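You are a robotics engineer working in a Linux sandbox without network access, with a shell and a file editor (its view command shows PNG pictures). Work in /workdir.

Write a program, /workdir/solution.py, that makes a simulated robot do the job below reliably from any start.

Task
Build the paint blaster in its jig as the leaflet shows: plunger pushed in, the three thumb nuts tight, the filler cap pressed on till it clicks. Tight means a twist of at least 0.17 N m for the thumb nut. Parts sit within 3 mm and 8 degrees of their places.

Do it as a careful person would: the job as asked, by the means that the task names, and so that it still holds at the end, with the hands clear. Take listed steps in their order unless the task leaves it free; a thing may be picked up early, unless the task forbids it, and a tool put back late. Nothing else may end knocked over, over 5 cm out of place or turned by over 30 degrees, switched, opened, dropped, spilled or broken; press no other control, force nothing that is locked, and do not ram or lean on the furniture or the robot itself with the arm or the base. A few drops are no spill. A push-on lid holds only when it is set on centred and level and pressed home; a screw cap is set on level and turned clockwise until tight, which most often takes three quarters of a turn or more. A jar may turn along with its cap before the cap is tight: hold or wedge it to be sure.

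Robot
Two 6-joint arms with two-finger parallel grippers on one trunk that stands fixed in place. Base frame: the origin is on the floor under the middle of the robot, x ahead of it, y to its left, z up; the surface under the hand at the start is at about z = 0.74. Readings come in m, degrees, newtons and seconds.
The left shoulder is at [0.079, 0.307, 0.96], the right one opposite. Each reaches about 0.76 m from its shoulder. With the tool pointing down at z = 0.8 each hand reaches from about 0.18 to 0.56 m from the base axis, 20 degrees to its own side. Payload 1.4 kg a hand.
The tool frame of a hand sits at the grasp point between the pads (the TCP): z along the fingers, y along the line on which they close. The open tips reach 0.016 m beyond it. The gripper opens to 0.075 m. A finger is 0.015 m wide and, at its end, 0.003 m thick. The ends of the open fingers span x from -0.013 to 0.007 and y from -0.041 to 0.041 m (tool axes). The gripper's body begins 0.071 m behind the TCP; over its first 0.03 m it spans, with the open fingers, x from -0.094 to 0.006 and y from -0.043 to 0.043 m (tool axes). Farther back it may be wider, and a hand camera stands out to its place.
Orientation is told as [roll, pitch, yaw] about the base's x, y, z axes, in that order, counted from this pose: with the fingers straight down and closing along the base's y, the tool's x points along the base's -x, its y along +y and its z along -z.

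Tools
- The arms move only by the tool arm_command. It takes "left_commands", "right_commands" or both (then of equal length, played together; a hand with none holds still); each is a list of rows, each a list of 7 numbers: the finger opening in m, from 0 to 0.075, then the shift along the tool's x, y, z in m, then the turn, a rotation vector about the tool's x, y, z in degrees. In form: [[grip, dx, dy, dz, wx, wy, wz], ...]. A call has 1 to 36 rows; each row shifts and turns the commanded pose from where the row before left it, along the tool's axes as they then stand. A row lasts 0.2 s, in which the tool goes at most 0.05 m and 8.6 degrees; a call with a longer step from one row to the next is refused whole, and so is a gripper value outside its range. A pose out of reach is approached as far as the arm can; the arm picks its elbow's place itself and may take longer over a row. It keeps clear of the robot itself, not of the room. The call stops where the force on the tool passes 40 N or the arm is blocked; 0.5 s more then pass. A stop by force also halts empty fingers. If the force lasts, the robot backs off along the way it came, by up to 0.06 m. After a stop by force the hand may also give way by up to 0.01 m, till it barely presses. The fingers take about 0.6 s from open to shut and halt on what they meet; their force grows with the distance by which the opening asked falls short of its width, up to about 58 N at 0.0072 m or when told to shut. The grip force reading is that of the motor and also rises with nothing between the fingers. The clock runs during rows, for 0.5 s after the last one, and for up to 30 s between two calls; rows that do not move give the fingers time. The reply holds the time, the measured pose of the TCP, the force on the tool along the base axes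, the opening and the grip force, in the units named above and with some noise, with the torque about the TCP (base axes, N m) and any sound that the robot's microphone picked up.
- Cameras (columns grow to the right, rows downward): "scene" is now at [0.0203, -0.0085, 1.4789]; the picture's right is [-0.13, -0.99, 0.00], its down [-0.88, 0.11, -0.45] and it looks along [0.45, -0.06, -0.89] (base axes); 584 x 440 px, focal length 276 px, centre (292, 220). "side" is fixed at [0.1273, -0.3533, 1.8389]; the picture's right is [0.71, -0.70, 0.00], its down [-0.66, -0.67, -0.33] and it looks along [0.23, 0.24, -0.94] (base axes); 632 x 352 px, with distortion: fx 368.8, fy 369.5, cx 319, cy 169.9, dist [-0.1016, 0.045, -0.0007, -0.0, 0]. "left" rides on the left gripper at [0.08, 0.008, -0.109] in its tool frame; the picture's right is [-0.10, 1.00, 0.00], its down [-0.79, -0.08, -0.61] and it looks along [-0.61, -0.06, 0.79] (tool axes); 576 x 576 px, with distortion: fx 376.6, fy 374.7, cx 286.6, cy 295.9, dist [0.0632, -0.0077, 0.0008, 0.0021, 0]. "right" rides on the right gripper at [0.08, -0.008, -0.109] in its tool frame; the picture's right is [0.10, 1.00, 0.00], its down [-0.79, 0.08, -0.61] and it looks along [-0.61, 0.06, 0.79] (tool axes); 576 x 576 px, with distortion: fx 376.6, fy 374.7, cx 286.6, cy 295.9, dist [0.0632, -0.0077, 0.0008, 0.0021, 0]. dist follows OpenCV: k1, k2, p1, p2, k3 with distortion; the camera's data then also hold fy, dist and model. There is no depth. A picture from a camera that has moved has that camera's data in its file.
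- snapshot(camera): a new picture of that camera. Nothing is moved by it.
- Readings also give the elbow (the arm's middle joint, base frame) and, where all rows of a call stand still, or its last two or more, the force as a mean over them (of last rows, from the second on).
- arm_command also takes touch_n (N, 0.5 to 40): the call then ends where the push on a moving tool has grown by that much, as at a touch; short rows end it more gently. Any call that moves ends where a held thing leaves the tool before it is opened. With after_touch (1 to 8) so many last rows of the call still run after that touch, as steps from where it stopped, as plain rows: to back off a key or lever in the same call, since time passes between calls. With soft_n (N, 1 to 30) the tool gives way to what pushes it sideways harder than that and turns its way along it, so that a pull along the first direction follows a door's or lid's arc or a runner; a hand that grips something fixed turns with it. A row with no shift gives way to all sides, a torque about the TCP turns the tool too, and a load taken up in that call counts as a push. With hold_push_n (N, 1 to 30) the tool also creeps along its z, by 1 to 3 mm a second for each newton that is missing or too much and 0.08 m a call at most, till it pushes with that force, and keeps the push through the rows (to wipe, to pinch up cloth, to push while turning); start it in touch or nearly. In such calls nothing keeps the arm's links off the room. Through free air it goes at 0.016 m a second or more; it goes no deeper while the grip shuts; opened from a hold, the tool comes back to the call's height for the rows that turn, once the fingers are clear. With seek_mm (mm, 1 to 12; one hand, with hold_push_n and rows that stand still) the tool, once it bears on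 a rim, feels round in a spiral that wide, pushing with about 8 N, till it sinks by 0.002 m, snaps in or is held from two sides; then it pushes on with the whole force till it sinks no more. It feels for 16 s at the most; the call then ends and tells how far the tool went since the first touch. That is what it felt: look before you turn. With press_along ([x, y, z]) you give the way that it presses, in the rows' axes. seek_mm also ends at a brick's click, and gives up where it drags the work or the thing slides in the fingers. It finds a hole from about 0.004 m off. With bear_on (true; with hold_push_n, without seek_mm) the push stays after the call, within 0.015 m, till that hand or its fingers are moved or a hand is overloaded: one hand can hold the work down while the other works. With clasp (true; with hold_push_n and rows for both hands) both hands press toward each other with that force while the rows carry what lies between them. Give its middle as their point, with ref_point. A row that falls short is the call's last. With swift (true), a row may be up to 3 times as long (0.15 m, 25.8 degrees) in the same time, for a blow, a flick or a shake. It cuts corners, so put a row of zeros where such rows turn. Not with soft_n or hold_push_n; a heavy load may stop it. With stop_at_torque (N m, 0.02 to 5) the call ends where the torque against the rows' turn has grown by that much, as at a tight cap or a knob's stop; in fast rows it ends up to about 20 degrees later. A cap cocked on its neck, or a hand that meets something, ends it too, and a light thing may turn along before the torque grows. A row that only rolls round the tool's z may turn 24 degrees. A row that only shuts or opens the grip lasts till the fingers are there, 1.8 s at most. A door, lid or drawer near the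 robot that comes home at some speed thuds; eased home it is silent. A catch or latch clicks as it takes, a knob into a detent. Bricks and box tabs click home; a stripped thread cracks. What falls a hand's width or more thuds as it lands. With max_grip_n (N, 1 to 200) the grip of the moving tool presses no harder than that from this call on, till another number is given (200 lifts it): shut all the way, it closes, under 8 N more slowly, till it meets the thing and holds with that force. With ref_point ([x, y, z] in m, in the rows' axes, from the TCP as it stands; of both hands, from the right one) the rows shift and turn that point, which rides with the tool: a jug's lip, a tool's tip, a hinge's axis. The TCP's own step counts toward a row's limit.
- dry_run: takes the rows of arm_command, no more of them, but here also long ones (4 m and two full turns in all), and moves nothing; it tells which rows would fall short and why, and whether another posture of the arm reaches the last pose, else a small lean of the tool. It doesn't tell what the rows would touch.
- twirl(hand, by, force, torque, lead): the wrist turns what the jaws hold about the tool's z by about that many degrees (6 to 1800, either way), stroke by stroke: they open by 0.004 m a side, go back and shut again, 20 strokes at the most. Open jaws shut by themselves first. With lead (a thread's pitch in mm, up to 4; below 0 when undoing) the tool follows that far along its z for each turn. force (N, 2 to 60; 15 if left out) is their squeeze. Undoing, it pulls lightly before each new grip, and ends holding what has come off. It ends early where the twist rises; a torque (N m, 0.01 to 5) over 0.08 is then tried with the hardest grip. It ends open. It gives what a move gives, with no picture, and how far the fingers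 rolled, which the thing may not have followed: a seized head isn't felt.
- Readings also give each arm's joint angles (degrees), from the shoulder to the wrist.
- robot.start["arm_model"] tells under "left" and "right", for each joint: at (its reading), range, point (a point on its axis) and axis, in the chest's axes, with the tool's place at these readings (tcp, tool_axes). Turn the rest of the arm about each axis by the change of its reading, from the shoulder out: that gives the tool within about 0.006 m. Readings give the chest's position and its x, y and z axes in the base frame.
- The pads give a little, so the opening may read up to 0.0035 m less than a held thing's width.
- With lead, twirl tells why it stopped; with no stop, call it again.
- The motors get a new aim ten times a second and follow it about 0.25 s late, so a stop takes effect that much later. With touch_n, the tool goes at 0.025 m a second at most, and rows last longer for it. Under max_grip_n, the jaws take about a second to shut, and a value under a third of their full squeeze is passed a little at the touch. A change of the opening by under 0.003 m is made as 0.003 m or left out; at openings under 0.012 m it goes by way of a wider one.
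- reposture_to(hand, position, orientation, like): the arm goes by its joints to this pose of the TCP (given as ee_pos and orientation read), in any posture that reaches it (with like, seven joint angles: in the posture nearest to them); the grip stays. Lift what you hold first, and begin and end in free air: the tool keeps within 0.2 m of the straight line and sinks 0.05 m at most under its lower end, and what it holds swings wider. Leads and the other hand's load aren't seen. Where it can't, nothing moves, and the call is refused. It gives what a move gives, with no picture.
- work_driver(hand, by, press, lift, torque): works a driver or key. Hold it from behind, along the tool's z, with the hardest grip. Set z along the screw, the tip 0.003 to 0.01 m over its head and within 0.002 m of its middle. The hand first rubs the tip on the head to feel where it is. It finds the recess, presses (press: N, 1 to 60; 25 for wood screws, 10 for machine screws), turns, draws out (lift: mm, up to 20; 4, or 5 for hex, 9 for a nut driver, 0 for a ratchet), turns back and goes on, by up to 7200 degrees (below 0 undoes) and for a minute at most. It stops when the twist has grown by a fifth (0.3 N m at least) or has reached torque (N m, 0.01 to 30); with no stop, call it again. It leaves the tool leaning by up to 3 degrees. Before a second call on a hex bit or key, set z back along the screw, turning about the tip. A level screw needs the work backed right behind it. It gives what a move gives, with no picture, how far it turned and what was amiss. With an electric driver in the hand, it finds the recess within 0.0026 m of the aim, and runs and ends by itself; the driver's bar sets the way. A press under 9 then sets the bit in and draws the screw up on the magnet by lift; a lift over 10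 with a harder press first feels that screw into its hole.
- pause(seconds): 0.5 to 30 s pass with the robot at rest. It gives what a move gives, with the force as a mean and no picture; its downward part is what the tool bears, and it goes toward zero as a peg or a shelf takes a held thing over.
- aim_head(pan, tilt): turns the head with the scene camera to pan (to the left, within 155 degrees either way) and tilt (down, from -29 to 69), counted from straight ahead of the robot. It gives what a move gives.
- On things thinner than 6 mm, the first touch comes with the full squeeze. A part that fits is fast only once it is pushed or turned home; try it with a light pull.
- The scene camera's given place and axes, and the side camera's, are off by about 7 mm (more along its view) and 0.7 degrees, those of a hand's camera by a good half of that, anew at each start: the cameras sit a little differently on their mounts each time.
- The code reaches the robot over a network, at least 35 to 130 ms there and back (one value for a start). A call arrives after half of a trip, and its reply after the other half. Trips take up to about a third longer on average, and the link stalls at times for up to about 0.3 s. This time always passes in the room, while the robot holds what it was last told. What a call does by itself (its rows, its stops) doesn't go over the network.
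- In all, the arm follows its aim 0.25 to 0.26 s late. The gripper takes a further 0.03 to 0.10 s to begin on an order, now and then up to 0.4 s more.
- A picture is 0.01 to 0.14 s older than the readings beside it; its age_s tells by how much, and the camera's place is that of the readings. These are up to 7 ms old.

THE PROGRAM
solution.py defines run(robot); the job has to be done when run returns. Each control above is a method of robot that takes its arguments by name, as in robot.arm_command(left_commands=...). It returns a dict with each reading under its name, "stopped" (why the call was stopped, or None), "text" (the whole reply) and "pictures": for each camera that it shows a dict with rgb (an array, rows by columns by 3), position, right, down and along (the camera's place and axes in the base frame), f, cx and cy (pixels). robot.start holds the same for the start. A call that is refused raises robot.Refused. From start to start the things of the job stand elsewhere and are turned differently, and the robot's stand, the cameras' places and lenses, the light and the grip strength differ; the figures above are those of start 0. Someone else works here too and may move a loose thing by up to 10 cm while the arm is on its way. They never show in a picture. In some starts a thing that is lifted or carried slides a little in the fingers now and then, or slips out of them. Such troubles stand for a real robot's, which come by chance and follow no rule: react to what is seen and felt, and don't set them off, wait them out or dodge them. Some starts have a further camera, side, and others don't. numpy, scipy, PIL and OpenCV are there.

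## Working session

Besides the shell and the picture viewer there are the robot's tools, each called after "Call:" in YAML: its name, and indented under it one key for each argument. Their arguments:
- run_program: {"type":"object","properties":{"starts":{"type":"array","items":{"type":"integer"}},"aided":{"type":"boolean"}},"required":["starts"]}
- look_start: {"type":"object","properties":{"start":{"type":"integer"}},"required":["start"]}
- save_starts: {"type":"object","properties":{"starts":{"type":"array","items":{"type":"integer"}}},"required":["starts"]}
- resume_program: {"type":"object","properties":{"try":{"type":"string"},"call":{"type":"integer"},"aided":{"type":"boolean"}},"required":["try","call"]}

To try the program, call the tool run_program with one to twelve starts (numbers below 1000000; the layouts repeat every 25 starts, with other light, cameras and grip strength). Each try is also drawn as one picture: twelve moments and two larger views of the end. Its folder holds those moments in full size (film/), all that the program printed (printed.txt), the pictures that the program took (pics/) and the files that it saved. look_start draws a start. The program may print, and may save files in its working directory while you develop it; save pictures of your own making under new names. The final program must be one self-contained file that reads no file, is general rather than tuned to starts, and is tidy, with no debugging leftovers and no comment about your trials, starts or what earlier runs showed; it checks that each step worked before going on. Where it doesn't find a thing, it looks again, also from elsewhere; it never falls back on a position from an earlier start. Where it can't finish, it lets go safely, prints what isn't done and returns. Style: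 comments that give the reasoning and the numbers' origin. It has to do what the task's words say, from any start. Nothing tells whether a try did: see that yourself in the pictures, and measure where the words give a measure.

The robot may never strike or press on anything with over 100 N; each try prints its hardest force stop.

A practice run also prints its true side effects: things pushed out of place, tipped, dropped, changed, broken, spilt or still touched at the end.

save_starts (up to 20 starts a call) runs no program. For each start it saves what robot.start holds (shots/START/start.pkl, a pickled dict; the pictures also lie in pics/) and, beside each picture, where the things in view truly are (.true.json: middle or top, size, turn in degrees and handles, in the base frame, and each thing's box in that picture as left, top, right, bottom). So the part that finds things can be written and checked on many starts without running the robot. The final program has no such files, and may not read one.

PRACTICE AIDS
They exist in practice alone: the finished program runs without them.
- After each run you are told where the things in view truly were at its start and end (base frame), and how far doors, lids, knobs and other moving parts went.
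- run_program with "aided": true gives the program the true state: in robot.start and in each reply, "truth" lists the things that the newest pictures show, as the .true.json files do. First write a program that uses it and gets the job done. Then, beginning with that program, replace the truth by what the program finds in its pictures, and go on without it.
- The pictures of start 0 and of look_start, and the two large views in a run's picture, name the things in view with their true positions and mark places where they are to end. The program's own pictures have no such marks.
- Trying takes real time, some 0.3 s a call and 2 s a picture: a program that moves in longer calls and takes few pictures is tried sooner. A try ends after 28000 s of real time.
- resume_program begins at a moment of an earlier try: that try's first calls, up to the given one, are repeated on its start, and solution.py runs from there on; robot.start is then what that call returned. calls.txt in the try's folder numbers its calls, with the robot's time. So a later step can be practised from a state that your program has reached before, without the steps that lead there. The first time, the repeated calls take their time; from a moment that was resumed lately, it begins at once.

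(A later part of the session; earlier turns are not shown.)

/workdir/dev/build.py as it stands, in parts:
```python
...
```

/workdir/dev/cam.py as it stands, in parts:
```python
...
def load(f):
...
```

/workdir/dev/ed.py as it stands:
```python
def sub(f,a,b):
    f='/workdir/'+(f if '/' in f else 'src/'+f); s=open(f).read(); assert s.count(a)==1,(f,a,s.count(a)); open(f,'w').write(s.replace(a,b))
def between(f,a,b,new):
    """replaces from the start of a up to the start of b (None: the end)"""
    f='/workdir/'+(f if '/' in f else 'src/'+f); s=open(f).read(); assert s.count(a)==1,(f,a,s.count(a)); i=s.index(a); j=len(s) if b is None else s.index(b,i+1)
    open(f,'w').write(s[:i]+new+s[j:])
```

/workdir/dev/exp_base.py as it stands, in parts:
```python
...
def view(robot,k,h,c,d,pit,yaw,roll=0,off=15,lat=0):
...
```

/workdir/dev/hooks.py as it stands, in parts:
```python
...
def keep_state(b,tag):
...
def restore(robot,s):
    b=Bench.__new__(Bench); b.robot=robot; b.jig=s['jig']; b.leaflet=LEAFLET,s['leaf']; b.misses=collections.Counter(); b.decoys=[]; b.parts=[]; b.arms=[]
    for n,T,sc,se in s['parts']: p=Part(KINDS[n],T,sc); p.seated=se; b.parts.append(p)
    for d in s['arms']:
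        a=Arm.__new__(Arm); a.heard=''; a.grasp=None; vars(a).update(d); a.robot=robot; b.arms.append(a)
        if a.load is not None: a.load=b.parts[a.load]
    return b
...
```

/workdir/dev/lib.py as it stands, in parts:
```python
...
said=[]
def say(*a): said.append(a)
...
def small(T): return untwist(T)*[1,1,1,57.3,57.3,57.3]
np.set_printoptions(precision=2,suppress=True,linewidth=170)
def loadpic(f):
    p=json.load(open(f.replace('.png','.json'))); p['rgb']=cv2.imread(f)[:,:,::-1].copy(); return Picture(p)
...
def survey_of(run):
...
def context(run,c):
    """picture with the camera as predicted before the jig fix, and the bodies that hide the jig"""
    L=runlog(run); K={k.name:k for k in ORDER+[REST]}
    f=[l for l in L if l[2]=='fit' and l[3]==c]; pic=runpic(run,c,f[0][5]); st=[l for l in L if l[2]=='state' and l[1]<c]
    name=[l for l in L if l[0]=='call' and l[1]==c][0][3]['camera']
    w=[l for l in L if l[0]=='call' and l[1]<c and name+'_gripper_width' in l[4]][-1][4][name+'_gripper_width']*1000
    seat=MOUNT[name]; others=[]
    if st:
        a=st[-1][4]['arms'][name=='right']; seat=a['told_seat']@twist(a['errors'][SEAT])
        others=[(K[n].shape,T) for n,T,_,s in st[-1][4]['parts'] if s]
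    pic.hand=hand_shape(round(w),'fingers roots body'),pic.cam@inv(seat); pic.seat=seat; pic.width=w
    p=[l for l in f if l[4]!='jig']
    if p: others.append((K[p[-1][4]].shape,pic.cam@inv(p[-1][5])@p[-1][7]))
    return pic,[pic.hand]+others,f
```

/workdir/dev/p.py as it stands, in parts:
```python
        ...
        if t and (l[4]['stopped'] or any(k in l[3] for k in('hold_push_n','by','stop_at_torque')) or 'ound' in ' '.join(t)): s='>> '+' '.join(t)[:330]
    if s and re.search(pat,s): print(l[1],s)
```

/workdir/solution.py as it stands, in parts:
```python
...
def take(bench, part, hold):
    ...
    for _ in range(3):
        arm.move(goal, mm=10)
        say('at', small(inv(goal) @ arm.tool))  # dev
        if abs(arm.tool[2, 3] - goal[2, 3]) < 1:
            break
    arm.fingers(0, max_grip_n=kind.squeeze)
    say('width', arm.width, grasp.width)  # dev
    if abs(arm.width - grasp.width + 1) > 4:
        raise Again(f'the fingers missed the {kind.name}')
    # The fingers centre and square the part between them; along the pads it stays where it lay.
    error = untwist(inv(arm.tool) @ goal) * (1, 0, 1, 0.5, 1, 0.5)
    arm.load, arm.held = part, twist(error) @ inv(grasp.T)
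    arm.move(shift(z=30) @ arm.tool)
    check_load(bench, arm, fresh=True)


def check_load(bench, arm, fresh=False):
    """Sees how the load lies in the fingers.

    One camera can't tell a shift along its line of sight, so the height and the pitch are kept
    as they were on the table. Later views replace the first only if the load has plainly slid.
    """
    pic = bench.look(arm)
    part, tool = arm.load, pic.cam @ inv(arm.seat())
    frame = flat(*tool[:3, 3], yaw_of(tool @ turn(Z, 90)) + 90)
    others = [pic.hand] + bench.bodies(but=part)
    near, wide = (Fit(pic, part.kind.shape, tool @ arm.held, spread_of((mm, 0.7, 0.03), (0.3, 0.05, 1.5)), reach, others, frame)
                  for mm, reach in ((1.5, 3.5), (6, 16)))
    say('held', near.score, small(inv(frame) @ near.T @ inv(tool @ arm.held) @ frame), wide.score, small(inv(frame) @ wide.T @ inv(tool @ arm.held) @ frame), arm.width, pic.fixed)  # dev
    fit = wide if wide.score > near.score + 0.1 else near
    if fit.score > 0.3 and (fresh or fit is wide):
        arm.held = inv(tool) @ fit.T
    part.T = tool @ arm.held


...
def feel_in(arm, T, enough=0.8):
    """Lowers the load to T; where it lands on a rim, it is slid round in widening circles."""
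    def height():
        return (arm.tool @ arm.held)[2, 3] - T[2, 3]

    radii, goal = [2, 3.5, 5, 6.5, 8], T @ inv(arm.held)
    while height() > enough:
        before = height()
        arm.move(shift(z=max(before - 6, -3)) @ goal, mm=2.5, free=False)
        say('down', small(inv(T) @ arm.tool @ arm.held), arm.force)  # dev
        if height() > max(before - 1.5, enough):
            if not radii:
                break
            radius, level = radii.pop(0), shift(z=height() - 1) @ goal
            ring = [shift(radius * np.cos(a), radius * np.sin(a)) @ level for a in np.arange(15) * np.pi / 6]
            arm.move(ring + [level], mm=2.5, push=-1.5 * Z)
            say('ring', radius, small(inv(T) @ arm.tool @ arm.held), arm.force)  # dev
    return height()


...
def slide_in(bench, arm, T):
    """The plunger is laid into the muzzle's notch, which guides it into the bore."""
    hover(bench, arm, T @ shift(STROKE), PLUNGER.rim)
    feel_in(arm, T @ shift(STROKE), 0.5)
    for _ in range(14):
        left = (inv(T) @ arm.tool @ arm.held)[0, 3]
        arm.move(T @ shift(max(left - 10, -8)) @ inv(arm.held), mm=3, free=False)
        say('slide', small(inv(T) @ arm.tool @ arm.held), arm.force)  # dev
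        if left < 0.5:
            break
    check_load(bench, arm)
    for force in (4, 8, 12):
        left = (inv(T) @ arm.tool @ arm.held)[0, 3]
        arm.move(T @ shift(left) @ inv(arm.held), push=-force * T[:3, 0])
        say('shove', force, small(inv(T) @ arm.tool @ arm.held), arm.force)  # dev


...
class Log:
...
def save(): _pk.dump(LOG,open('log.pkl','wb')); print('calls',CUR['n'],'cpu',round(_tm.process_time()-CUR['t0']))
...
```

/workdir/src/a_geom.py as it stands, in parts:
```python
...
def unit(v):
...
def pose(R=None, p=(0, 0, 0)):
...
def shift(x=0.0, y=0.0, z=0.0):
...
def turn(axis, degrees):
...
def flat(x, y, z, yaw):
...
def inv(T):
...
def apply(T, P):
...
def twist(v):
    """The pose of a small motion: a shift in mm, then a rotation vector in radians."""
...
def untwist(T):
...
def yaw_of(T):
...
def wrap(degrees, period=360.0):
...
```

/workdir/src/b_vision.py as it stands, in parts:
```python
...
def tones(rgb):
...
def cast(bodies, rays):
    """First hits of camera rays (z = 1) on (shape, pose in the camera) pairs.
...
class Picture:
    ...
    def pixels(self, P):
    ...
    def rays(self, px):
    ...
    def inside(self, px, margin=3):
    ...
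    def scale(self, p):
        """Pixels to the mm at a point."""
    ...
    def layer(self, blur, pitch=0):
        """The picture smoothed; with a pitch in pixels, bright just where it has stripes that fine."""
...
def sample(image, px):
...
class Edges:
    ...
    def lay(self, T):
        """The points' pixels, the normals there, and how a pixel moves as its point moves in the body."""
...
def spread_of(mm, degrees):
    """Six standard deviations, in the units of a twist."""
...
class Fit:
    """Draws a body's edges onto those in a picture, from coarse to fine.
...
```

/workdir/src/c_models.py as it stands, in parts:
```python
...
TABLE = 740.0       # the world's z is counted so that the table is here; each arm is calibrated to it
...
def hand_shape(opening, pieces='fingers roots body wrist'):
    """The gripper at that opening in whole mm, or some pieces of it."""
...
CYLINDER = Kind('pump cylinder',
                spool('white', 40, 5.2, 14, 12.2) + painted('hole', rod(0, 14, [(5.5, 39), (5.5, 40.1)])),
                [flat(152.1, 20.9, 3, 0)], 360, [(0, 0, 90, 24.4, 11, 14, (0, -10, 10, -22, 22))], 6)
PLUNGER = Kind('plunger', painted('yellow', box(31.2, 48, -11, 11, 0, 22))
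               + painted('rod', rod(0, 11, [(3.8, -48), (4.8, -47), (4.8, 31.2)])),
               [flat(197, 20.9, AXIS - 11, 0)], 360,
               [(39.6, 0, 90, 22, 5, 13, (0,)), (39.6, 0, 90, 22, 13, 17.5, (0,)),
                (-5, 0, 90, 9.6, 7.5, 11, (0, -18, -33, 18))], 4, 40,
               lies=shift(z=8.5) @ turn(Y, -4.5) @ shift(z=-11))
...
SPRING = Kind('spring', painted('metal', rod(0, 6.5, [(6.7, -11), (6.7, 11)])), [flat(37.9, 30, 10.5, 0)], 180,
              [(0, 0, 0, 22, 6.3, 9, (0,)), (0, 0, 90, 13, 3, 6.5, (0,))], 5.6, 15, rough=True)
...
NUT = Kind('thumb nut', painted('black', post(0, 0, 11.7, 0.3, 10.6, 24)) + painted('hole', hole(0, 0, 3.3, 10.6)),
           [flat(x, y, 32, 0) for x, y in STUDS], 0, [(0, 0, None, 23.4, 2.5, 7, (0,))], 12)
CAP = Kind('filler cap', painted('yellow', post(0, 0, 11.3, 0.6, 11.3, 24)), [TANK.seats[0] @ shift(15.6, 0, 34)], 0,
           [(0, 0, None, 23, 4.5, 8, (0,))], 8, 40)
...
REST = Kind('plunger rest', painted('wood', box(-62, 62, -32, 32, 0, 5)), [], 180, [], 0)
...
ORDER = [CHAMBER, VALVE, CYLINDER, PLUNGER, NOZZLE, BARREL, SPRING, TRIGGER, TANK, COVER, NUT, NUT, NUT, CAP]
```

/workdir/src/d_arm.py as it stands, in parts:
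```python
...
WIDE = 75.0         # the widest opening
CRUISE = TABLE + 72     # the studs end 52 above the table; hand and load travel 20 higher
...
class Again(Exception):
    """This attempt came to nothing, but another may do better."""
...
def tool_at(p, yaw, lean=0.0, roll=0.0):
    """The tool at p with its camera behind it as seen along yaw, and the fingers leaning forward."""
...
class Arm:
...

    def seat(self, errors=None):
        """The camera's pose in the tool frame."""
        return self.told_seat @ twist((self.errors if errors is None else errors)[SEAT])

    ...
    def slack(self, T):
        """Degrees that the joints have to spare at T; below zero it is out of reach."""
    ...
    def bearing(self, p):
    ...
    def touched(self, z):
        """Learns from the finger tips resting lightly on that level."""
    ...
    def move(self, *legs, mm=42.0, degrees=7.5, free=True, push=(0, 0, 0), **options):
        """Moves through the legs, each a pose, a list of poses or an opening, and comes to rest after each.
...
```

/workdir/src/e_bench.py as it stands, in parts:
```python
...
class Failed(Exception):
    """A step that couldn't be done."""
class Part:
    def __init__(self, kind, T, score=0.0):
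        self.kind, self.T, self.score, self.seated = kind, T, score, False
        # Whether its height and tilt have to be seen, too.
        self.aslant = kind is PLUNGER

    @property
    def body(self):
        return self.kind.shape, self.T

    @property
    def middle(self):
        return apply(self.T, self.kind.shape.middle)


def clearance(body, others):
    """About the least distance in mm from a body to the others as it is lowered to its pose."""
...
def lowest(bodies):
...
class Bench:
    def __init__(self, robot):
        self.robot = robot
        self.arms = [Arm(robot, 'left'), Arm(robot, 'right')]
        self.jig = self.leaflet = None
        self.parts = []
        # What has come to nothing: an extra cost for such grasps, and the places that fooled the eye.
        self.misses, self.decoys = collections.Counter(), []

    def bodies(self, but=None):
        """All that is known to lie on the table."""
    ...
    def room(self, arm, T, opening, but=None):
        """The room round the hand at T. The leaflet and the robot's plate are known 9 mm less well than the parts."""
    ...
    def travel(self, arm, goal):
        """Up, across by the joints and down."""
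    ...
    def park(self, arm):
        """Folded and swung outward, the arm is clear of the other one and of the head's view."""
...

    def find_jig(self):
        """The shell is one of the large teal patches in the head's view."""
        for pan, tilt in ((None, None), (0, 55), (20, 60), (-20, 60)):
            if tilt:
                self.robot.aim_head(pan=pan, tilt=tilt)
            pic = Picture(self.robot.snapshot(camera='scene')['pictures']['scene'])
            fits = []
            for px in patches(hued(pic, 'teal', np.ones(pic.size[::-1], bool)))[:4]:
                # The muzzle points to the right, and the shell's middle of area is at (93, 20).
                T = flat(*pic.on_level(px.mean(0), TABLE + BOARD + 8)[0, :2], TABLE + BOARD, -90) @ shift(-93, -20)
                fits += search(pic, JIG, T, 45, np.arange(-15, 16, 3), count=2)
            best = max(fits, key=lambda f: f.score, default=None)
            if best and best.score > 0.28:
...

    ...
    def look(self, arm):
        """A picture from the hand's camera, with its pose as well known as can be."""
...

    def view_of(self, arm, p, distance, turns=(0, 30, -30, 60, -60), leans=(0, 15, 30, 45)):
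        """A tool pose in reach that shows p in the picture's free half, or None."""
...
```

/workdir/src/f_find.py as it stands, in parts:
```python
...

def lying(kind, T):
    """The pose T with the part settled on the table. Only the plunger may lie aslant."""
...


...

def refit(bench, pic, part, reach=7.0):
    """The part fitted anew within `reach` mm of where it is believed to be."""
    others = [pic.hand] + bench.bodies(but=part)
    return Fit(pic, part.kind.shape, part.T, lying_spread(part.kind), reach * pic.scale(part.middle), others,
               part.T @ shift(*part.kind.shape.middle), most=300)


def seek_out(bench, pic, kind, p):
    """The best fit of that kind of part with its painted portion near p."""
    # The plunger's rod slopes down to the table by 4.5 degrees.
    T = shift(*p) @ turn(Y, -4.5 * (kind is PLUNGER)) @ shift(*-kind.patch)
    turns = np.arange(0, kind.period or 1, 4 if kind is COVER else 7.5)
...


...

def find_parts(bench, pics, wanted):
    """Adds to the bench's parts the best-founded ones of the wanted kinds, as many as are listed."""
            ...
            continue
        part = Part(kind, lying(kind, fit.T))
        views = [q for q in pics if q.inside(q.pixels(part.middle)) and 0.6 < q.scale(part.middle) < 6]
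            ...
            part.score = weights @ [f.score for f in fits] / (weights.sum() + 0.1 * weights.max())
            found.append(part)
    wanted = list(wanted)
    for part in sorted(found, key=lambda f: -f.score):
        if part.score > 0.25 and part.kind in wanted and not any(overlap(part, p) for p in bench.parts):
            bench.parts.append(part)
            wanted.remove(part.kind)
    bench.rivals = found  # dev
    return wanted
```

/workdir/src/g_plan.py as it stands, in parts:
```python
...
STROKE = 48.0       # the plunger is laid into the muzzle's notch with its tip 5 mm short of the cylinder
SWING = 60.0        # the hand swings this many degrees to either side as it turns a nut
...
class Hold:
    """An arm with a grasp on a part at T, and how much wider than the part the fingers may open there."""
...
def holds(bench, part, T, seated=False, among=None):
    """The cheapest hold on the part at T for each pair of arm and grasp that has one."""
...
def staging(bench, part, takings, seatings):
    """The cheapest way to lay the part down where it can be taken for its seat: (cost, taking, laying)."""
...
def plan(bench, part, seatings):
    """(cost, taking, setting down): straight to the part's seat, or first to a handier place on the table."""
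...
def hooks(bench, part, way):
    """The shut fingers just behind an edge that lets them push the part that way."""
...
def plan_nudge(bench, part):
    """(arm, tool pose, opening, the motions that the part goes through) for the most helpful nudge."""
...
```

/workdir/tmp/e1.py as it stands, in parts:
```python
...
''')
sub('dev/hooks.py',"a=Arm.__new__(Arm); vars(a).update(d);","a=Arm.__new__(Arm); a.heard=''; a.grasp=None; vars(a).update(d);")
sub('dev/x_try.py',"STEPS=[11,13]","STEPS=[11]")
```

```bash
cd /workdir; cat > src/h_handle.py <<'EOF'
# ---------------------------------------------------------------------------------------------
# Taking and setting down. The arms yield by about 2.5 mm to a newton, so a few mm of overtravel
# are a light touch, and a part finds its way down a lead-in by itself.
# ---------------------------------------------------------------------------------------------
def approach(bench, part, arm, G, opening):
    """Brings the hand just above its pose G in the part's frame, and sees twice where the part is."""
    bench.make_way(arm)
    arm.opening = opening
    bench.travel(arm, shift(z=50) @ part.T @ G)
    for rise, reach in ((22, 12), (0, 4)):
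        fit = refit(bench, bench.look(arm), part, reach)
        say('take', part.kind.name, rise, fit.score, small(inv(part.T) @ fit.T))  # dev
        if fit.score < 0.3:
            raise Again(f'the {part.kind.name} is not where it was')
        part.put(fit.T)
        if rise:
            arm.move(shift(z=rise) @ part.T @ G)


def touch_table(bench, arm, goal):
    """A touch on the table tells the hand's height three times better than the pictures do."""
    fingers = hand_shape(round(arm.width), 'fingers roots body')
    down = shift(z=TABLE - lowest([(fingers, goal)])) @ goal
    if clearance((fingers, down), bench.bodies()) >= 2:
        arm.move(shift(z=-6) @ down, mm=5, free=False)
        if arm.tool[2, 3] > down[2, 3] + 5.5:
            raise Again('the fingers came down on something')
        arm.touched(TABLE)


def take(bench, part, hold):
    """Grips the part. Its pose in the tool frame is kept as arm.held."""
    arm, grasp, kind = hold.arm, hold.grasp, part.kind
    G = inv(part.T) @ hold.T @ grasp.T
    approach(bench, part, arm, G, grasp.opening(hold.spare))
    bench.misses[arm, grasp] += 1
    goal = part.T @ G
    touch_table(bench, arm, goal)
    for _ in range(3):
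        arm.move(goal, mm=10)
        say('at', small(inv(goal) @ arm.tool))  # dev
        if abs(arm.tool[2, 3] - goal[2, 3]) < 1:
            break
    if arm.tool[2, 3] > goal[2, 3] + 3.5:
        raise Again(f'the fingers came down on the {kind.name}')
    arm.fingers(0, max_grip_n=kind.squeeze)
    say('width', arm.width, grasp.width)  # dev
    # The opening reads up to 3.5 mm less than the thing is wide.
    if abs(arm.width - grasp.width + 1) > 4:
        raise Again(f'the fingers missed the {kind.name}')
    bench.misses[arm, grasp] -= 1
    # The fingers centre and square the part between them; along the pads it stays where it lay.
    error = untwist(inv(arm.tool) @ goal) * (1, 0, 1, 0.5, 1, 0.5)
    arm.load, arm.grasp, arm.held = part, grasp, twist(error) @ inv(grasp.T)


def lift(bench, arm):
    arm.move(shift(z=30) @ arm.tool)
    check_load(bench, arm, fresh=True)


def check_load(bench, arm, fresh=False):
    """Sees how the load lies in the fingers.

    One camera can't tell a shift along its line of sight, so the height and the pitch are kept
    as they were on the table. Later views replace the first only if the load has plainly slid.
    """
    part = arm.load
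    if not arm.holding:
        raise Again(f'the {part.kind.name} has slipped out')
    pic = bench.look(arm)
    tool = pic.cam @ inv(arm.seat())
    frame = flat(*tool[:3, 3], yaw_of(tool @ turn(Z, 90)) + 90)
    others = [pic.hand] + bench.bodies(but=part)
    near, wide = (Fit(pic, part.kind.shape, tool @ arm.held, spread_of((mm, 0.7, 0.03), (0.3, 0.05, 1.5)), reach, others, frame)
                  for mm, reach in ((1.5, 3.5), (6, 16)))
    say('held', near.score, small(inv(frame) @ near.T @ inv(tool @ arm.held) @ frame), wide.score, small(inv(frame) @ wide.T @ inv(tool @ arm.held) @ frame), arm.width, pic.fixed)  # dev
    fit = wide if wide.score > near.score + 0.1 else near
    if fit.score > 0.3 and (fresh or fit is wide):
        arm.held = inv(tool) @ fit.T
    part.T = tool @ arm.held


def let_go(arm, spare):
    # The strain is taken out of the arm first, or the hand would jump as the fingers open.
    arm.move(arm.tool, free=False)
    arm.fingers(arm.width + spare + 1)
    arm.load = None
    arm.move(shift(z=45) @ arm.tool)


def lay_down(bench, part, hold):
    arm = hold.arm
    bench.travel(arm, shift(z=15) @ hold.T @ inv(arm.held))
    arm.move(hold.T @ inv(arm.held), mm=6, push=-2 * Z)
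    say('laid', small(inv(hold.T) @ arm.tool @ arm.held), arm.force)  # dev
    T = arm.tool @ arm.held
    part.T, part.aslant = flat(*T[:2, 3], TABLE, yaw_of(T)) @ part.kind.lies, part.kind is PLUNGER
    let_go(arm, hold.spare)


def nudge(bench, part):
    """Slides the part over the table to where it is easier to take."""
    arm, T, opening, path = plan_nudge(bench, part)
    G = inv(part.T) @ T
    approach(bench, part, arm, G, opening)
    T = part.T @ G
    touch_table(bench, arm, T)
    arm.move(T, mm=8, free=False)
    if opening:
        arm.fingers(0, max_grip_n=20)
    arm.move([M @ T for M in path], mm=10, degrees=5, free=False)
    part.T = path[-1] @ part.T
    if opening:
        arm.fingers(max(opening, arm.width + 10))
    arm.move(shift(z=45) @ arm.tool)


def hover(bench, arm, T, rim):
    """Brings the load by sight to 3 mm above the rim that it would land on if it missed T."""
    bench.travel(arm, shift(z=rim + 25) @ T @ inv(arm.held))
    check_load(bench, arm)
    T = shift(z=rim + 3) @ T
    for _ in range(3):
        arm.move(T @ inv(arm.held), mm=10)
        check_load(bench, arm)
        say('off', small(inv(T) @ arm.load.T))  # dev
        if np.linalg.norm((arm.load.T - T)[:2, 3]) < 2.5:
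            break


def offset(arm, T):
    """Where the load is, seen from the pose T."""
    return (inv(T) @ arm.tool @ arm.held)[:3, 3]


def ring(radius, u=X, v=Y):
    """Shifts that go once and a little more round a circle and end at its middle."""
    return [shift(*radius * (u * np.cos(a) + v * np.sin(a))) for a in np.arange(15) * np.pi / 6] + [np.eye(4)]


def feel_in(arm, T, enough, radii=(2, 3.5, 5, 6.5, 8)):
    """Lowers the load to T; where it lands on a rim, it is slid round in widening circles.

    The joints' friction swallows the first 3 mm of a circle. Gives the height that is left.
    """
    radii, goal = list(radii), T @ inv(arm.held)
    while (before := offset(arm, T)[2]) > enough:
        arm.move(shift(z=max(before - 6, -3)) @ goal, mm=2.5, free=False)
        say('down', small(inv(T) @ arm.tool @ arm.held), arm.force)  # dev
        if (height := offset(arm, T)[2]) > max(before - 1.5, enough):
            if not radii:
                break
            arm.move([shift(z=height - 1) @ S @ goal for S in ring(radii.pop(0))], mm=2.5, push=-1.5 * Z)
            say('ring', radii, small(inv(T) @ arm.tool @ arm.held), arm.force)  # dev
    return offset(arm, T)[2]


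# ---------------------------------------------------------------------------------------------
# Fitting. Each routine starts with the part in the hand and ends with the hand clear above it.
# ---------------------------------------------------------------------------------------------
def drop_in(bench, arm, T):
    kind = arm.load.kind
    hover(bench, arm, T, kind.rim)
    # The height is felt to about 1 mm, so in the shallowest pockets the search is kept short.
    height = feel_in(arm, T, min(kind.rim / 2, 2.5), (2, 3.5, 5, 6.5, 8) if kind.rim > 4 else (2, 3.5, 5))
    if height > 3.5:
        raise Again(f'the {kind.name} does not go down')
    arm.move([shift(z=height - 1) @ S @ T @ inv(arm.held) for S in ring(1.5)], mm=2.5, push=-3 * Z)
    say('push', small(inv(T) @ arm.tool @ arm.held), arm.force)  # dev
    let_go(arm, 4)


def slide(arm, T):
    """Slides the plunger along the bore to T, which lies 3 mm short of where it would bottom."""
    lead, radii = 0.0, [2, 3.5, 5]
    for _ in range(14):
        left = offset(arm, T)[0]
        say('slide', small(inv(T) @ arm.tool @ arm.held), arm.force)  # dev
        if abs(left) < 0.8:
            return
        arm.move(T @ shift(max(left - 14, lead)) @ inv(arm.held), mm=4, free=False)
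        now = offset(arm, T)[0]
        if now < 5:
            lead = np.clip(lead - 0.7 * now, -6, 6)
        elif now > left - 3:
            # The tip has met the cylinder's face beside the bore.
            if not radii:
                break
            arm.move([T @ shift(now - 5) @ S @ inv(arm.held) for S in ring(radii.pop(0), Y, Z)], mm=2.5, free=False)
    if offset(arm, T)[0] > 5:
        arm.move(T @ shift(STROKE) @ inv(arm.held), mm=6, free=False)
        raise Again('the plunger does not go in')


def slide_in(bench, arm, T):
    """The plunger is laid into the muzzle's notch, which guides it into the bore."""
    hover(bench, arm, T @ shift(STROKE), PLUNGER.rim)
    feel_in(arm, T @ shift(STROKE), 1.5, (2, 3.5))
    slide(arm, T)
    let_go(arm, 8)


def screw_on(bench, arm, T):
    """Runs a nut down its stud stroke by stroke and tightens it."""
    def arc(start, end, z=1.0):
        return [shift(z=z) @ T @ turn(Z, a) @ inv(arm.held) for a in np.linspace(start, end, int(abs(start - end) / 10) + 2)]

    def stroke(*legs, **options):
        """Gives the twist on the nut, and whether the pads have rolled off its middle, as they do if it stands."""
        try:
            arm.move(*legs, free=False, **options)
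        except Again:
            return 0.0, True
        say('nut', small(inv(T) @ arm.tool @ arm.held), arm.force, arm.moment, arm.width)  # dev
        return (arm.moment + np.cross(arm.tool[:3, 3] - T[:3, 3], arm.force) / 1000)[2], np.hypot(*offset(arm, T)[:2]) > 3

    # The nut drops over the stud's end and meets the thread 9 mm above its seat.
    top = shift(z=9) @ T @ turn(Z, SWING)
    hover(bench, arm, top, NUT.rim - 9)
    if feel_in(arm, top, 2) > 3:
        raise Again('the thumb nut does not go on its stud')
    arm.move(arc(SWING, -SWING, 8), push=-2 * Z)
    wide, at, free, grip, firm = arm.width + 14, -SWING, [], 30, 0
    arm.load = None
    # It then takes some 19 strokes of 120 degrees. They are fast till the nut shows signs of standing.
    for _ in range(22):
        felt, rolled = stroke(wide, arc(at, SWING), 0, arc(SWING, -SWING), degrees=24, swift=True, max_grip_n=grip)
        free.append(felt)
        if len(free) > 10 and (rolled or felt > np.median(free) + 0.14):
            break
    # The twist reads true to about 0.05 N m, so the nut is taken to 0.25, twice. The pads slip
    # at about 0.01 N m for each N of grip, which keeps the thread safe.
    grip = 36
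    for _ in range(14):
        stroke(wide, arc(at, SWING), 0, degrees=24, swift=True, max_grip_n=grip)
        for at in np.arange(SWING - 15, -SWING - 1, -15):
            felt, rolled = stroke(arc(at + 15, at))
            firm += felt > np.median(free) + 0.22
            if rolled or firm == 2:
                break
        grip += 5 * rolled
        if firm == 2:
            say('TIGHT', len(free), grip)  # dev
            return let_go(arm, 14)
    raise Failed('a thumb nut does not get tight')


def press_on(bench, arm, T):
    """Sets the cap on the tank's neck and presses, harder and harder, till the microphone hears it snap."""
    hover(bench, arm, T, CAP.rim)
    height = feel_in(arm, T, 4)
    if height > 5:
        raise Again('the filler cap does not go on')
    arm.heard = ''
    # The pads carry about as much as they grip, and the robot stops a push at 40 N.
    arm.fingers(0, max_grip_n=55)
    for force in (12, 18, 24, 30, 35, 40, 45):
        arm.move(shift(z=height) @ T @ inv(arm.held), push=-force * Z)
        say('press', force, small(inv(T) @ arm.tool @ arm.held), arm.force, arm.heard)  # dev
        if 'snap' in arm.heard or 'click' in arm.heard:
            arm.move(T @ inv(arm.held), free=False)
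            return let_go(arm, 8)
    raise Again('the filler cap does not click')


def misplaced(bench, arm, part, T, limit):
    """Where the part is seen, if two views agree that it is that many mm or 6 degrees off T; else None."""
    kind, seen = part.kind, []
    for second in (False, True):
        pic = bench.visit(arm, apply(T, kind.shape.middle), 200, 50) if second else bench.look(arm)
        if pic:
            fit = Fit(pic, kind.shape, T, spread_of((3, 3, 0.3), (2, 2, 4)), 11, [pic.hand] + bench.bodies(but=part))
            off = untwist(inv(T @ shift(*kind.shape.middle)) @ fit.T @ shift(*kind.shape.middle))
            say('RESULT', kind.name, fit.score, off * (1, 1, 1, 57.3, 57.3, 57.3), pic.fixed)  # dev
            seen.append((off[:2], np.degrees(off[5]) * bool(kind.period)))
            moved, turned = (np.mean(v, axis=0) for v in zip(*seen))
            if np.linalg.norm(moved) < limit and abs(turned) < 6:
                return None
    return T @ shift(*kind.shape.middle) @ flat(*moved, 0, turned) @ shift(*-kind.shape.middle)


def set_in(bench, part, hold):
    """Fits the part that the hand holds, and sets it right if it is then seen out of place."""
    arm, kind, T = hold.arm, part.kind, hold.T
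    fitting = {PLUNGER: slide_in, NUT: screw_on, CAP: press_on}.get(kind, drop_in)
    fitting(bench, arm, T)
    for _ in range(2):
        part.T, part.seated, part.aslant = T, True, False
        # Nut and cap have told by feel and sound. The spring's outline is vague by 3 mm.
        seen = None if kind in (NUT, CAP) else misplaced(bench, arm, part, T, {PLUNGER: 1.8, SPRING: 4.5}.get(kind, 2.6))
        if seen is None:
            return
        say('REDO', kind.name)  # dev
        part.T, part.seated = seen, False
        take(bench, part, Hold(arm, hold.grasp, seen, 9))
        if kind is PLUNGER:
            slide(arm, T)
            let_go(arm, 8)
        else:
            lift(bench, arm)
            fitting(bench, arm, T)
    part.T, part.seated = T, True
EOF
cat > src/i_job.py <<'EOF'
# ---------------------------------------------------------------------------------------------
# The job.
# ---------------------------------------------------------------------------------------------
def free_hands(bench):
    """Lays down what a hand still holds, and brings both hands up clear. Gives where a lost load may lie."""
    lost = None
    for arm in bench.arms:
        part = arm.load
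        if part and arm.holding:
            arm.move(shift(z=40) @ arm.tool, free=False)
            part.T = arm.tool @ arm.held
            mine = {(arm, arm.grasp): Hold(arm, arm.grasp, part.T, 14)}
            laying = staging(bench, part, mine, mine)[2]
            if laying:
                lay_down(bench, part, laying)
        elif part:
            lost = apply(arm.tool @ arm.held, part.kind.shape.middle)
        if arm.load or lowest([(hand_shape(round(arm.width)), arm.tool)]) < CRUISE - 5:
            let_go(arm, 10)
    return lost


def install(bench, kind, seat):
    """Brings a part of that kind to its seat, whatever has to be looked for or tried again on the way."""
    near = None
    for _ in range(14):
        part = None
        try:
            if near is not None or not bench.loose(kind):
                locate(bench, kind, near)
                near = None
            seatings = holds(bench, bench.loose(kind)[0], seat, seated=True)
            if not seatings:
                raise Failed(f'no hand can set the {kind.name} in its place')
            (_, first, end), part = min(((plan(bench, p, seatings), p) for p in bench.loose(kind)), key=lambda v: v[0][0])
            if first is None:
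                nudge(bench, part)
                near = bench.forget(part)
                continue
            say('PLAN', kind.name, first.arm.name, first.grasp.lean, first.grasp.width, end in seatings.values())  # dev
            take(bench, part, first)
            lift(bench, first.arm)
            if end in seatings.values():
                return set_in(bench, part, end)
            lay_down(bench, part, end)
        except Again as trouble:
            print(f'{kind.name}: {trouble}; trying again')
            say('AGAIN', kind.name, trouble)  # dev
            lost = free_hands(bench)
            if part:
                near = bench.forget(part)
                near = near if lost is None else lost
    raise Failed(f'the {kind.name} could not be fitted')


def run(robot):
    bench = Bench(robot)
    steps = [(kind, kind.seats[ORDER[:i].count(kind)]) for i, kind in enumerate(ORDER)]
    try:
        for arm in bench.arms:
            bench.park(arm)
        bench.find_jig()
        survey(bench, ORDER + [REST])
        while steps:
            keep_state(bench, 14 - len(steps))  # dev
            install(bench, steps[0][0], bench.jig @ steps[0][1])
            steps.pop(0)
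    except (Again, Failed, robot.Refused) as trouble:
        print(f'Stopped: {trouble}')
    try:
        free_hands(bench)
        for arm in bench.arms:
            bench.park(arm)
    except (Again, robot.Refused) as trouble:
        print(f'The hands could not be drawn back: {trouble}')
    print('Not fitted: ' + ', '.join(kind.name for kind, _ in steps) if steps else 'The blaster is built.')
EOF
cd dev; python - <<'EOF'
from ed import *
sub('d_arm.py',"""    def seat(self, errors=None):""","""    @property
    def holding(self):
        return self.load is not None and self.width > self.grasp.width - 6

    def seat(self, errors=None):""")
sub('e_bench.py',"""    @property
    def body(self):""","""    def put(self, T):
        self.T = T if self.aslant else flat(*T[:2, 3], self.T[2, 3], yaw_of(T))

    @property
    def body(self):""")
sub('e_bench.py',"""    @property
    def furniture(self):""","""    def loose(self, kind):
        return [p for p in self.parts if p.kind is kind and not p.seated]

    def forget(self, part):
        \"\"\"Takes a part off the list, to be looked for anew. Gives where it was.\"\"\"
        self.parts.remove(part)
        self.doubted.append(part)
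        return part.middle

    @property
    def furniture(self):""")
sub('e_bench.py',"""        # What has come to nothing: an extra cost for such grasps, and the places that fooled the eye.
        self.misses, self.decoys = collections.Counter(), []""","""        # What has come to nothing: how often each grasp missed, and the parts that had to be sought again.
        self.misses, self.doubted = collections.Counter(), []""")
sub('e_bench.py',"""    def find_jig(self):""","""    def make_way(self, arm):
        self.park(self.arms[arm is self.arms[0]])

    def find_jig(self):""")
between('e_bench.py',"    def view_of(",None,'''    def visit(self, arm, p, distance, angle=0):
        """A picture of p from that far and about that many degrees to the side; None if there's no such view."""
        for lean, more in itertools.product((0, 15, 30, 45), (0, -20, 20, -40, 40, -70, 70)):
            T = tool_at((0, 0, 0), arm.bearing(p) + angle + more, lean)
            # The fingers begin 33 degrees off the tool's axis; the free half's middle is at 18.
            eye = arm.seat()[:3, 3] + distance * apply(turn(Y, -18), Z)
            T = shift(*p - apply(T, eye)) @ T
            if arm.slack(T) > 3 and lowest([(hand_shape(round(WIDE)), T)]) > CRUISE and self.room(arm, T, WIDE) >= 13:
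                self.make_way(arm)
                arm.opening = WIDE
                try:
                    self.travel(arm, T)
                except Again:
                    continue
                return self.look(arm)
        return None
''')
between('f_find.py',"def lying(kind, T):","def seek_out(",'''def refit(bench, pic, part, reach=7.0):
    """The part fitted anew within `reach` mm of where it is believed to be.

    Its apparent size tells its height less well than the arm does.
    """
    spread = spread_of((6, 6, 2), (12, 4, 8)) if part.aslant else spread_of((6, 6, 0.4), (0.5, 0.5, 8))
    return Fit(pic, part.kind.shape, part.T, spread, reach * pic.scale(part.middle), [pic.hand] + bench.bodies(but=part),
               part.T @ shift(*part.kind.shape.middle), most=300)


''')
sub('f_find.py',"""    # The plunger's rod slopes down to the table by 4.5 degrees.
    T = shift(*p) @ turn(Y, -4.5 * (kind is PLUNGER)) @ shift(*-kind.patch)""","""    T = pose(kind.lies[:3, :3], p) @ shift(*-kind.patch)""")
sub('f_find.py',"part = Part(kind, lying(kind, fit.T))","part = Part(kind, shift(z=TABLE))\n        part.put(fit.T)")
sub('f_find.py',"""            found.append(part)
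""","""            # What was twice tried for in vain at one place is likely no part at all.
            part.score *= 0.7 ** max(sum(d.kind is kind and np.linalg.norm(d.middle - part.middle) < 12
                                         for d in bench.doubted) - 1, 0)
            found.append(part)
""")
sub('f_find.py',"""            wanted.remove(part.kind)
""","""            wanted.remove(part.kind)
            if part.kind is CYLINDER:
                find_bore(bench, part, pics)
""")
sub('f_find.py',"def find_parts(",'''def bore_sign(bench, pic, part):
    """Above zero if the picture shows the bore at the cylinder's +x end or a shut -x end; 1 is plain."""
    fit = refit(bench, pic, part, 5)
    sight = unit(apply(inv(fit.T), pic.cam[:3, 3]) - CYLINDER.shape.middle)
    end, a = np.sign(sight[0]), np.arange(12) * np.pi / 6
    P = apply(fit.T, [np.c_[np.full(12, 40 * end), r * np.cos(a), 14 + r * np.sin(a)] for r in (2.5, 9.5)])
    px, hiding = pic.pixels(P), [(s, inv(pic.cam) @ T) for s, T in [pic.hand] + bench.bodies(but=part)]
    if fit.score < 0.35 or not pic.inside(px).all():
        return 0.0
    if (cast(hiding, pic.rays(px))[0] < apply(inv(pic.cam), P)[..., 2].ravel()).any():
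        return 0.0
    middle, rim = np.median(tones(sample(pic.layer(0.6), px))[..., 0], axis=1)
    say('bore', pic.call, round(fit.score, 2), round(sight[0], 2), round(pic.scale(part.middle), 2), round(rim - middle, 2))  # dev
    # The bore is told well once it is 8 pixels wide as seen aslant.
    return end * np.clip((rim - middle) / 0.15 - 1, -1, 1) * min(11 * abs(sight[0]) * pic.scale(part.middle) / 8, 1) ** 2


def find_bore(bench, part, pics):
    """Turns the cylinder's pose so that +x is its open end, and takes more pictures if need be."""
    sign = sum(bore_sign(bench, pic, part) for pic in pics if pic.inside(pic.pixels(part.middle)))
    arm = bench.nearest(part.middle)
    for angle in (0, 180, 30, 210):
        angle = wrap(yaw_of(part.T) + angle - arm.bearing(part.middle))
        if abs(sign) < 0.8 and abs(angle) < 110 and (pic := bench.visit(arm, part.middle, 240, angle, (30, 45, 15, 0))):
            sign += bore_sign(bench, pic, part)
    say('BORE', sign)  # dev
    part.T = part.T @ turn(Z, 180 * (sign < 0))


def find_parts(''')
sub('e_bench.py',"def visit(self, arm, p, distance, angle=0):","def visit(self, arm, p, distance, angle=0, leans=(0, 15, 30, 45)):")
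sub('e_bench.py',"itertools.product((0, 15, 30, 45), (0,","itertools.product(leans, (0,")
sub('e_bench.py',"""    def make_way(self, arm):""","""    def nearest(self, p):
        return self.arms[int(p[1] < 0)]

    def make_way(self, arm):""")
open('/workdir/src/f_find.py','a').write('''

# The views of each arm's half of the table: ahead of the jig's middle and to the arm's side of it,
# distance and angle. The first four, of the jig, also calibrate the arm.
VIEWS = [(0, 0, 400, 0), (0, 0, 280, 70), (0, 0, 280, -70), (0, 0, 260, 0),
         (200, 110, 360, 0), (200, 360, 380, 0), (30, 400, 380, 0), (-110, 380, 380, 0), (-110, 130, 340, 0)]


def survey(bench, wanted, angle=0):
    """Looks over the whole table. Gives the kinds that are still missing."""
    pics = [bench.visit(arm, apply(bench.jig, (105 - aside * arm.side, ahead, 0)), distance, turned + angle)
            for arm in bench.arms for ahead, aside, distance, turned in VIEWS]
    return find_parts(bench, [pic for pic in pics if pic], wanted)


def locate(bench, kind, near):
    """Finds one more part of that kind: round the place where it was, else anywhere."""
    if near is not None:
        pics, near = [], np.r_[near[:2], TABLE]
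        for distance, angle in ((330, 0), (330, 60), (330, -60), (430, 20)):
            if pic := bench.visit(bench.nearest(near), near, distance, angle):
                pics.append(pic)
                if not find_parts(bench, pics, [kind], 0.42 if len(pics) < 3 else 0.3):
                    return
    for angle in (40, -40):
        if not survey(bench, [kind], angle):
            return
    raise Failed(f'the {kind.name} is nowhere to be seen')
''')
sub('f_find.py',"def find_parts(bench, pics, wanted):","def find_parts(bench, pics, wanted, least=0.28):")
sub('f_find.py',"if part.score > 0.25 and","if part.score > least and")
sub('f_find.py',"    bench.rivals = found  # dev\n","    bench.rivals = found  # dev\n    say('FOUND', [(p.kind.name, p.middle.round().tolist(), round(p.score, 2), p in bench.parts) for p in found], 'MISSING', [k.name for k in wanted])  # dev\n")
sub('dev/hooks.py',"b.decoys=[]","b.doubted=[]")
sub('dev/lib.py',"def loadpic(f):","Picture.call=0\ndef loadpic(f):")
EOF
cat > /workdir/tmp/q.py <<'EOF'
import sys; sys.path.insert(0,'/workdir/dev')
from t4 import *
for run in sys.argv[1:]:
    b,pics,t=survey_of(run)
    x=[x for x in t if 'cylinder' in x[0]][0]; p=Part(CYLINDER,flat(*x[1][:2],TABLE,x[2])); b.parts.append(p)
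    said.clear(); s=[bore_sign(b,q,p) for q in pics if q.inside(q.pixels(p.middle))]
    print(run,np.array(s),[tuple(float(v) for v in a[2:]) for a in said])
EOF
cd /workdir; python tmp/q.py 013_start26 013_start27 013_start30 013_start34 013_start37 013_start39 013_start41 013_start44
```

```text
Traceback (most recent call last):
  File "/workdir/tmp/q.py", line 4, in <module>
    b,pics,t=survey_of(run)
             ~~~~~~~~~^^^^^
  File "/workdir/dev/lib.py", line 74, in survey_of
    _,_,_,b.jig,lf=[l for l in L if l[2]=='jig'][0]; b.leaflet=LEAFLET,lf; pics=[]
                   ~~~~~~~~~~~~~~~~~~~~~~~~~~~~~^^^
IndexError: list index out of range
```

```bash
cd /workdir; python tmp/q.py 013_start27 013_start30 013_start34 013_start37 013_start39 013_start41 013_start44
```

```text
013_start27 [ 0.21  0.37  0.    0.44  0.    0.41  0.16  0.07 -0.  ] [(0.68, 0.54, 0.62, 0.47999998927116394), (0.66, 0.48, 0.92, 0.49000000953674316), (0.69, 0.61, 0.8, 0.8299999833106995), (0.72, 0.5, 0.92, 0.5400000214576721), (0.73, -0.23, 1.3, 0.009999999776482582), (0.74, -0.26, 0.81, 0.019999999552965164), (0.8, 0.04, 0.97, 0.07999999821186066)]
013_start30 [0.2  0.   0.   0.   0.   0.01] [(0.67, 0.6, 0.53, 0.4399999976158142), (0.8, -0.03, 1.04, -0.15000000596046448), (0.79, -0.11, 0.75, 0.019999999552965164)]
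013_start34 [0.01 0.01 0.   0.   0.28 0.32] [(0.54, -0.15, 0.52, 0.009999999776482582), (0.66, -0.14, 0.62, 0.0), (0.75, -0.37, 1.04, -0.0), (0.64, -0.56, 0.76, 0.009999999776482582)]
013_start37 [ 0.    0.    0.94  0.73 -0.09 -0.    0.65] [(0.7, 0.76, 0.92, 0.6700000166893005), (0.62, 0.84, 0.74, 0.9399999976158142), (0.63, 0.19, 1.27, 0.019999999552965164), (0.76, 0.34, 0.77, 0.15000000596046448), (0.7, 0.57, 1.02, 0.800000011920929)]
013_start39 [0.36 0.3  0.   0.   0.   0.52] [(0.67, -0.71, 0.62, -0.0), (0.64, -0.6, 0.67, 0.0), (0.71, -0.69, 0.82, 0.019999999552965164)]
013_start41 [ 0.    0.64  0.    0.    0.    0.   -0.  ] [(0.59, 0.85, 0.68, 0.8700000047683716), (0.83, 0.0, 0.88, -0.09000000357627869)]
013_start44 [0.56 0.   0.98 0.   0.95 0.9  0.03 0.06] [(0.67, -0.83, 0.66, -0.009999999776482582), (0.71, -0.8, 0.92, 0.0), (0.71, -0.92, 0.95, 0.009999999776482582), (0.75, -0.49, 1.52, 0.009999999776482582), (0.69, -0.12, 1.08, -0.03999999910593033), (0.79, -0.23, 0.75, 0.0)]
```

```bash
cd /workdir/dev; python - <<'EOF'
from ed import *
sub('f_find.py','''"""Above zero if the picture shows the bore at the cylinder's +x end or a shut -x end; 1 is plain."""''','''"""1 if the picture shows a bore at the cylinder's +x end or a shut -x end, -1 if the reverse, else 0."""''')
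sub('f_find.py',"    if fit.score < 0.35 or not pic.inside(px).all():\n        return 0.0","    # An end shows well enough when it is seen at 25 degrees or more.\n    if fit.score < 0.35 or abs(sight[0]) < 0.42 or not pic.inside(px).all():\n        return 0")
sub('f_find.py',".ravel()).any():\n        return 0.0",".ravel()).any():\n        return 0")
between('f_find.py',"    # The bore is told well once","def find_bore",'''    # The bore is at least a third darker than the face round it.
    return end if rim - middle > 0.22 else -end


''')
sub('f_find.py',"for angle in (0, 180, 30, 210):","for angle in (0, 180, 25, 205):")
sub('f_find.py',"abs(sign) < 0.8","abs(sign) < 2")
open('x_full.py','w').write('''_run=run
def run(robot):
    robot=Log(robot)
    try: _run(robot)
    finally: save()
''')
sub('dev/p.py',"    if s and re.search","    if l[0]=='call' and l[4].get('heard'): s=(s or '')+' HEARD '+str(l[4]['heard'])\n    if s and re.search")
EOF
cd /workdir; python dev/build.py x_full.py; python -m pyflakes solution.py 2>&1 | head
```

```text
python3.13: No module named pyflakes
```

Call:
run_program:
  starts: [53,58]
  aided: true

```text
start 53: the program ran to its end; ended at 890 s after 416 calls; force stops 0; side effects: none; picture: runs/023_start53/film.png
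truly, at the start (base frame, m): pump cylinder middle [0.647, -0.144, 0.754], turned 158.0 degrees; blaster plunger middle [0.725, 0.449, 0.749], turned 109.0 degrees; valve block middle [0.607, -0.334, 0.753], turned 121.0 degrees; blaster barrel middle [0.501, -0.291, 0.748], turned -148.0 degrees; nozzle middle [0.333, -0.1, 0.749], turned 129.0 degrees; blaster trigger middle [0.548, -0.125, 0.746], turned -161.0 degrees; trigger spring middle [0.542, 0.291, 0.746], turned 136.0 degrees; air chamber middle [0.47, -0.151, 0.753], turned 49.0 degrees; blaster tank middle [0.659, 0.294, 0.761], turned -93.0 degrees; blaster cover middle [0.425, 0.403, 0.754], turned 91.0 degrees; filler cap middle [0.351, -0.18, 0.746], turned -96.0 degrees; thumb nut middle [0.336, 0.125, 0.745], turned -83.0 degrees; thumb nut middle [0.344, 0.06, 0.745], turned -108.0 degrees; thumb nut middle [0.447, -0.099, 0.745], turned 173.0 degrees; studded blaster shell middle [0.475, 0.117, 0.771], turned -90.0 degrees
truly, at the end (base frame, m): pump cylinder middle [0.5, 0.069, 0.765], turned -90.0 degrees; blaster plunger middle [0.5, 0.026, 0.765], turned -90.0 degrees; valve block middle [0.514, 0.129, 0.764], turned -91.0 degrees; blaster barrel middle [0.501, -0.291, 0.748], turned -148.0 degrees; nozzle middle [0.326, -0.121, 0.749], turned 137.0 degrees; blaster trigger middle [0.548, -0.125, 0.746], turned -161.0 degrees; trigger spring middle [0.542, 0.291, 0.746], turned 136.0 degrees; air chamber middle [0.449, 0.204, 0.764], turned 77.0 degrees; blaster tank middle [0.659, 0.294, 0.761], turned -93.0 degrees; blaster cover middle [0.425, 0.403, 0.754], turned 91.0 degrees; filler cap middle [0.351, -0.18, 0.746], turned -96.0 degrees; thumb nut middle [0.336, 0.125, 0.745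], turned -83.0 degrees; thumb nut middle [0.344, 0.06, 0.745], turned -108.0 degrees; thumb nut middle [0.447, -0.099, 0.745], turned 173.0 degrees
air chamber: the fingers came down on something; trying again
air chamber: the fingers came down on something; trying again
valve block: the fingers came down on something; trying again
valve block: the fingers came down on something; trying again
plunger: the plunger is not where it was; trying again
plunger: the plunger is not where it was; trying again
plunger: the plunger is not where it was; trying again
Stopped: the plunger is nowhere to be seen
Not fitted: plunger, nozzle, barrel, spring, trigger, tank, cover, thumb nut, thumb nut, thumb nut, filler cap
calls 416 cpu 118

start 58: the program ran to its end; ended at 631 s after 300 calls; force stops 0; side effects: none; picture: runs/023_start58/film.png
truly, at the start (base frame, m): pump cylinder middle [0.735, -0.3, 0.754], turned -73.0 degrees; blaster plunger middle [0.566, 0.426, 0.749], turned 154.0 degrees; valve block middle [0.501, -0.398, 0.753], turned -152.0 degrees; blaster barrel middle [0.342, -0.208, 0.748], turned -172.0 degrees; nozzle middle [0.479, -0.223, 0.749], turned 173.0 degrees; blaster trigger middle [0.563, -0.243, 0.746], turned -175.0 degrees; trigger spring middle [0.666, 0.249, 0.751], turned -139.0 degrees; air chamber middle [0.624, -0.25, 0.753], turned -73.0 degrees; blaster tank middle [0.615, 0.095, 0.761], turned 123.0 degrees; blaster cover middle [0.384, 0.333, 0.754], turned -69.0 degrees; filler cap middle [0.315, -0.309, 0.746], turned 73.0 degrees; thumb nut middle [0.266, -0.072, 0.745], turned -61.0 degrees; thumb nut middle [0.462, -0.274, 0.745], turned -22.0 degrees; thumb nut middle [0.476, -0.173, 0.745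], turned 77.0 degrees
truly, at the end (base frame, m): pump cylinder middle [0.453, -0.031, 0.768], turned -90.0 degrees; blaster plunger middle [0.453, -0.079, 0.767], turned -91.0 degrees; valve block middle [0.466, 0.029, 0.763], turned -89.0 degrees; blaster barrel middle [0.483, -0.027, 0.765], turned -90.0 degrees; nozzle middle [0.482, -0.094, 0.765], turned -90.0 degrees; blaster trigger middle [0.563, -0.243, 0.746], turned -175.0 degrees; trigger spring middle [0.666, 0.249, 0.751], turned -139.0 degrees; air chamber middle [0.399, 0.103, 0.764], turned -103.0 degrees; blaster tank middle [0.615, 0.095, 0.761], turned 123.0 degrees; blaster cover middle [0.384, 0.333, 0.754], turned -69.0 degrees; filler cap middle [0.315, -0.309, 0.746], turned 73.0 degrees; thumb nut middle [0.266, -0.072, 0.745], turned -61.0 degrees; thumb nut middle [0.462, -0.274, 0.745], turned -22.0 degrees; thumb nut middle [0.476, -0.173, 0.745], turned 77.0 degrees
air chamber: the air chamber is not where it was; trying again
spring: the spring is not where it was; trying again
Stopped: the spring is out of reach
Not fitted: spring, trigger, tank, cover, thumb nut, thumb nut, thumb nut, filler cap
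calls 300 cpu 118
```

```bash
ls -la --time-style=full-iso /workdir/runs | tail -3
```

```text
drwxr-xr-x  4 agent agent 4096 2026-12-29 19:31:04.979982944 +0000 022_start13
drwxr-xr-x  4 agent agent 4096 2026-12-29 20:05:17.404046402 +0000 023_start53
drwxr-xr-x  4 agent agent 4096 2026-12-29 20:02:49.684041835 +0000 023_start58
```

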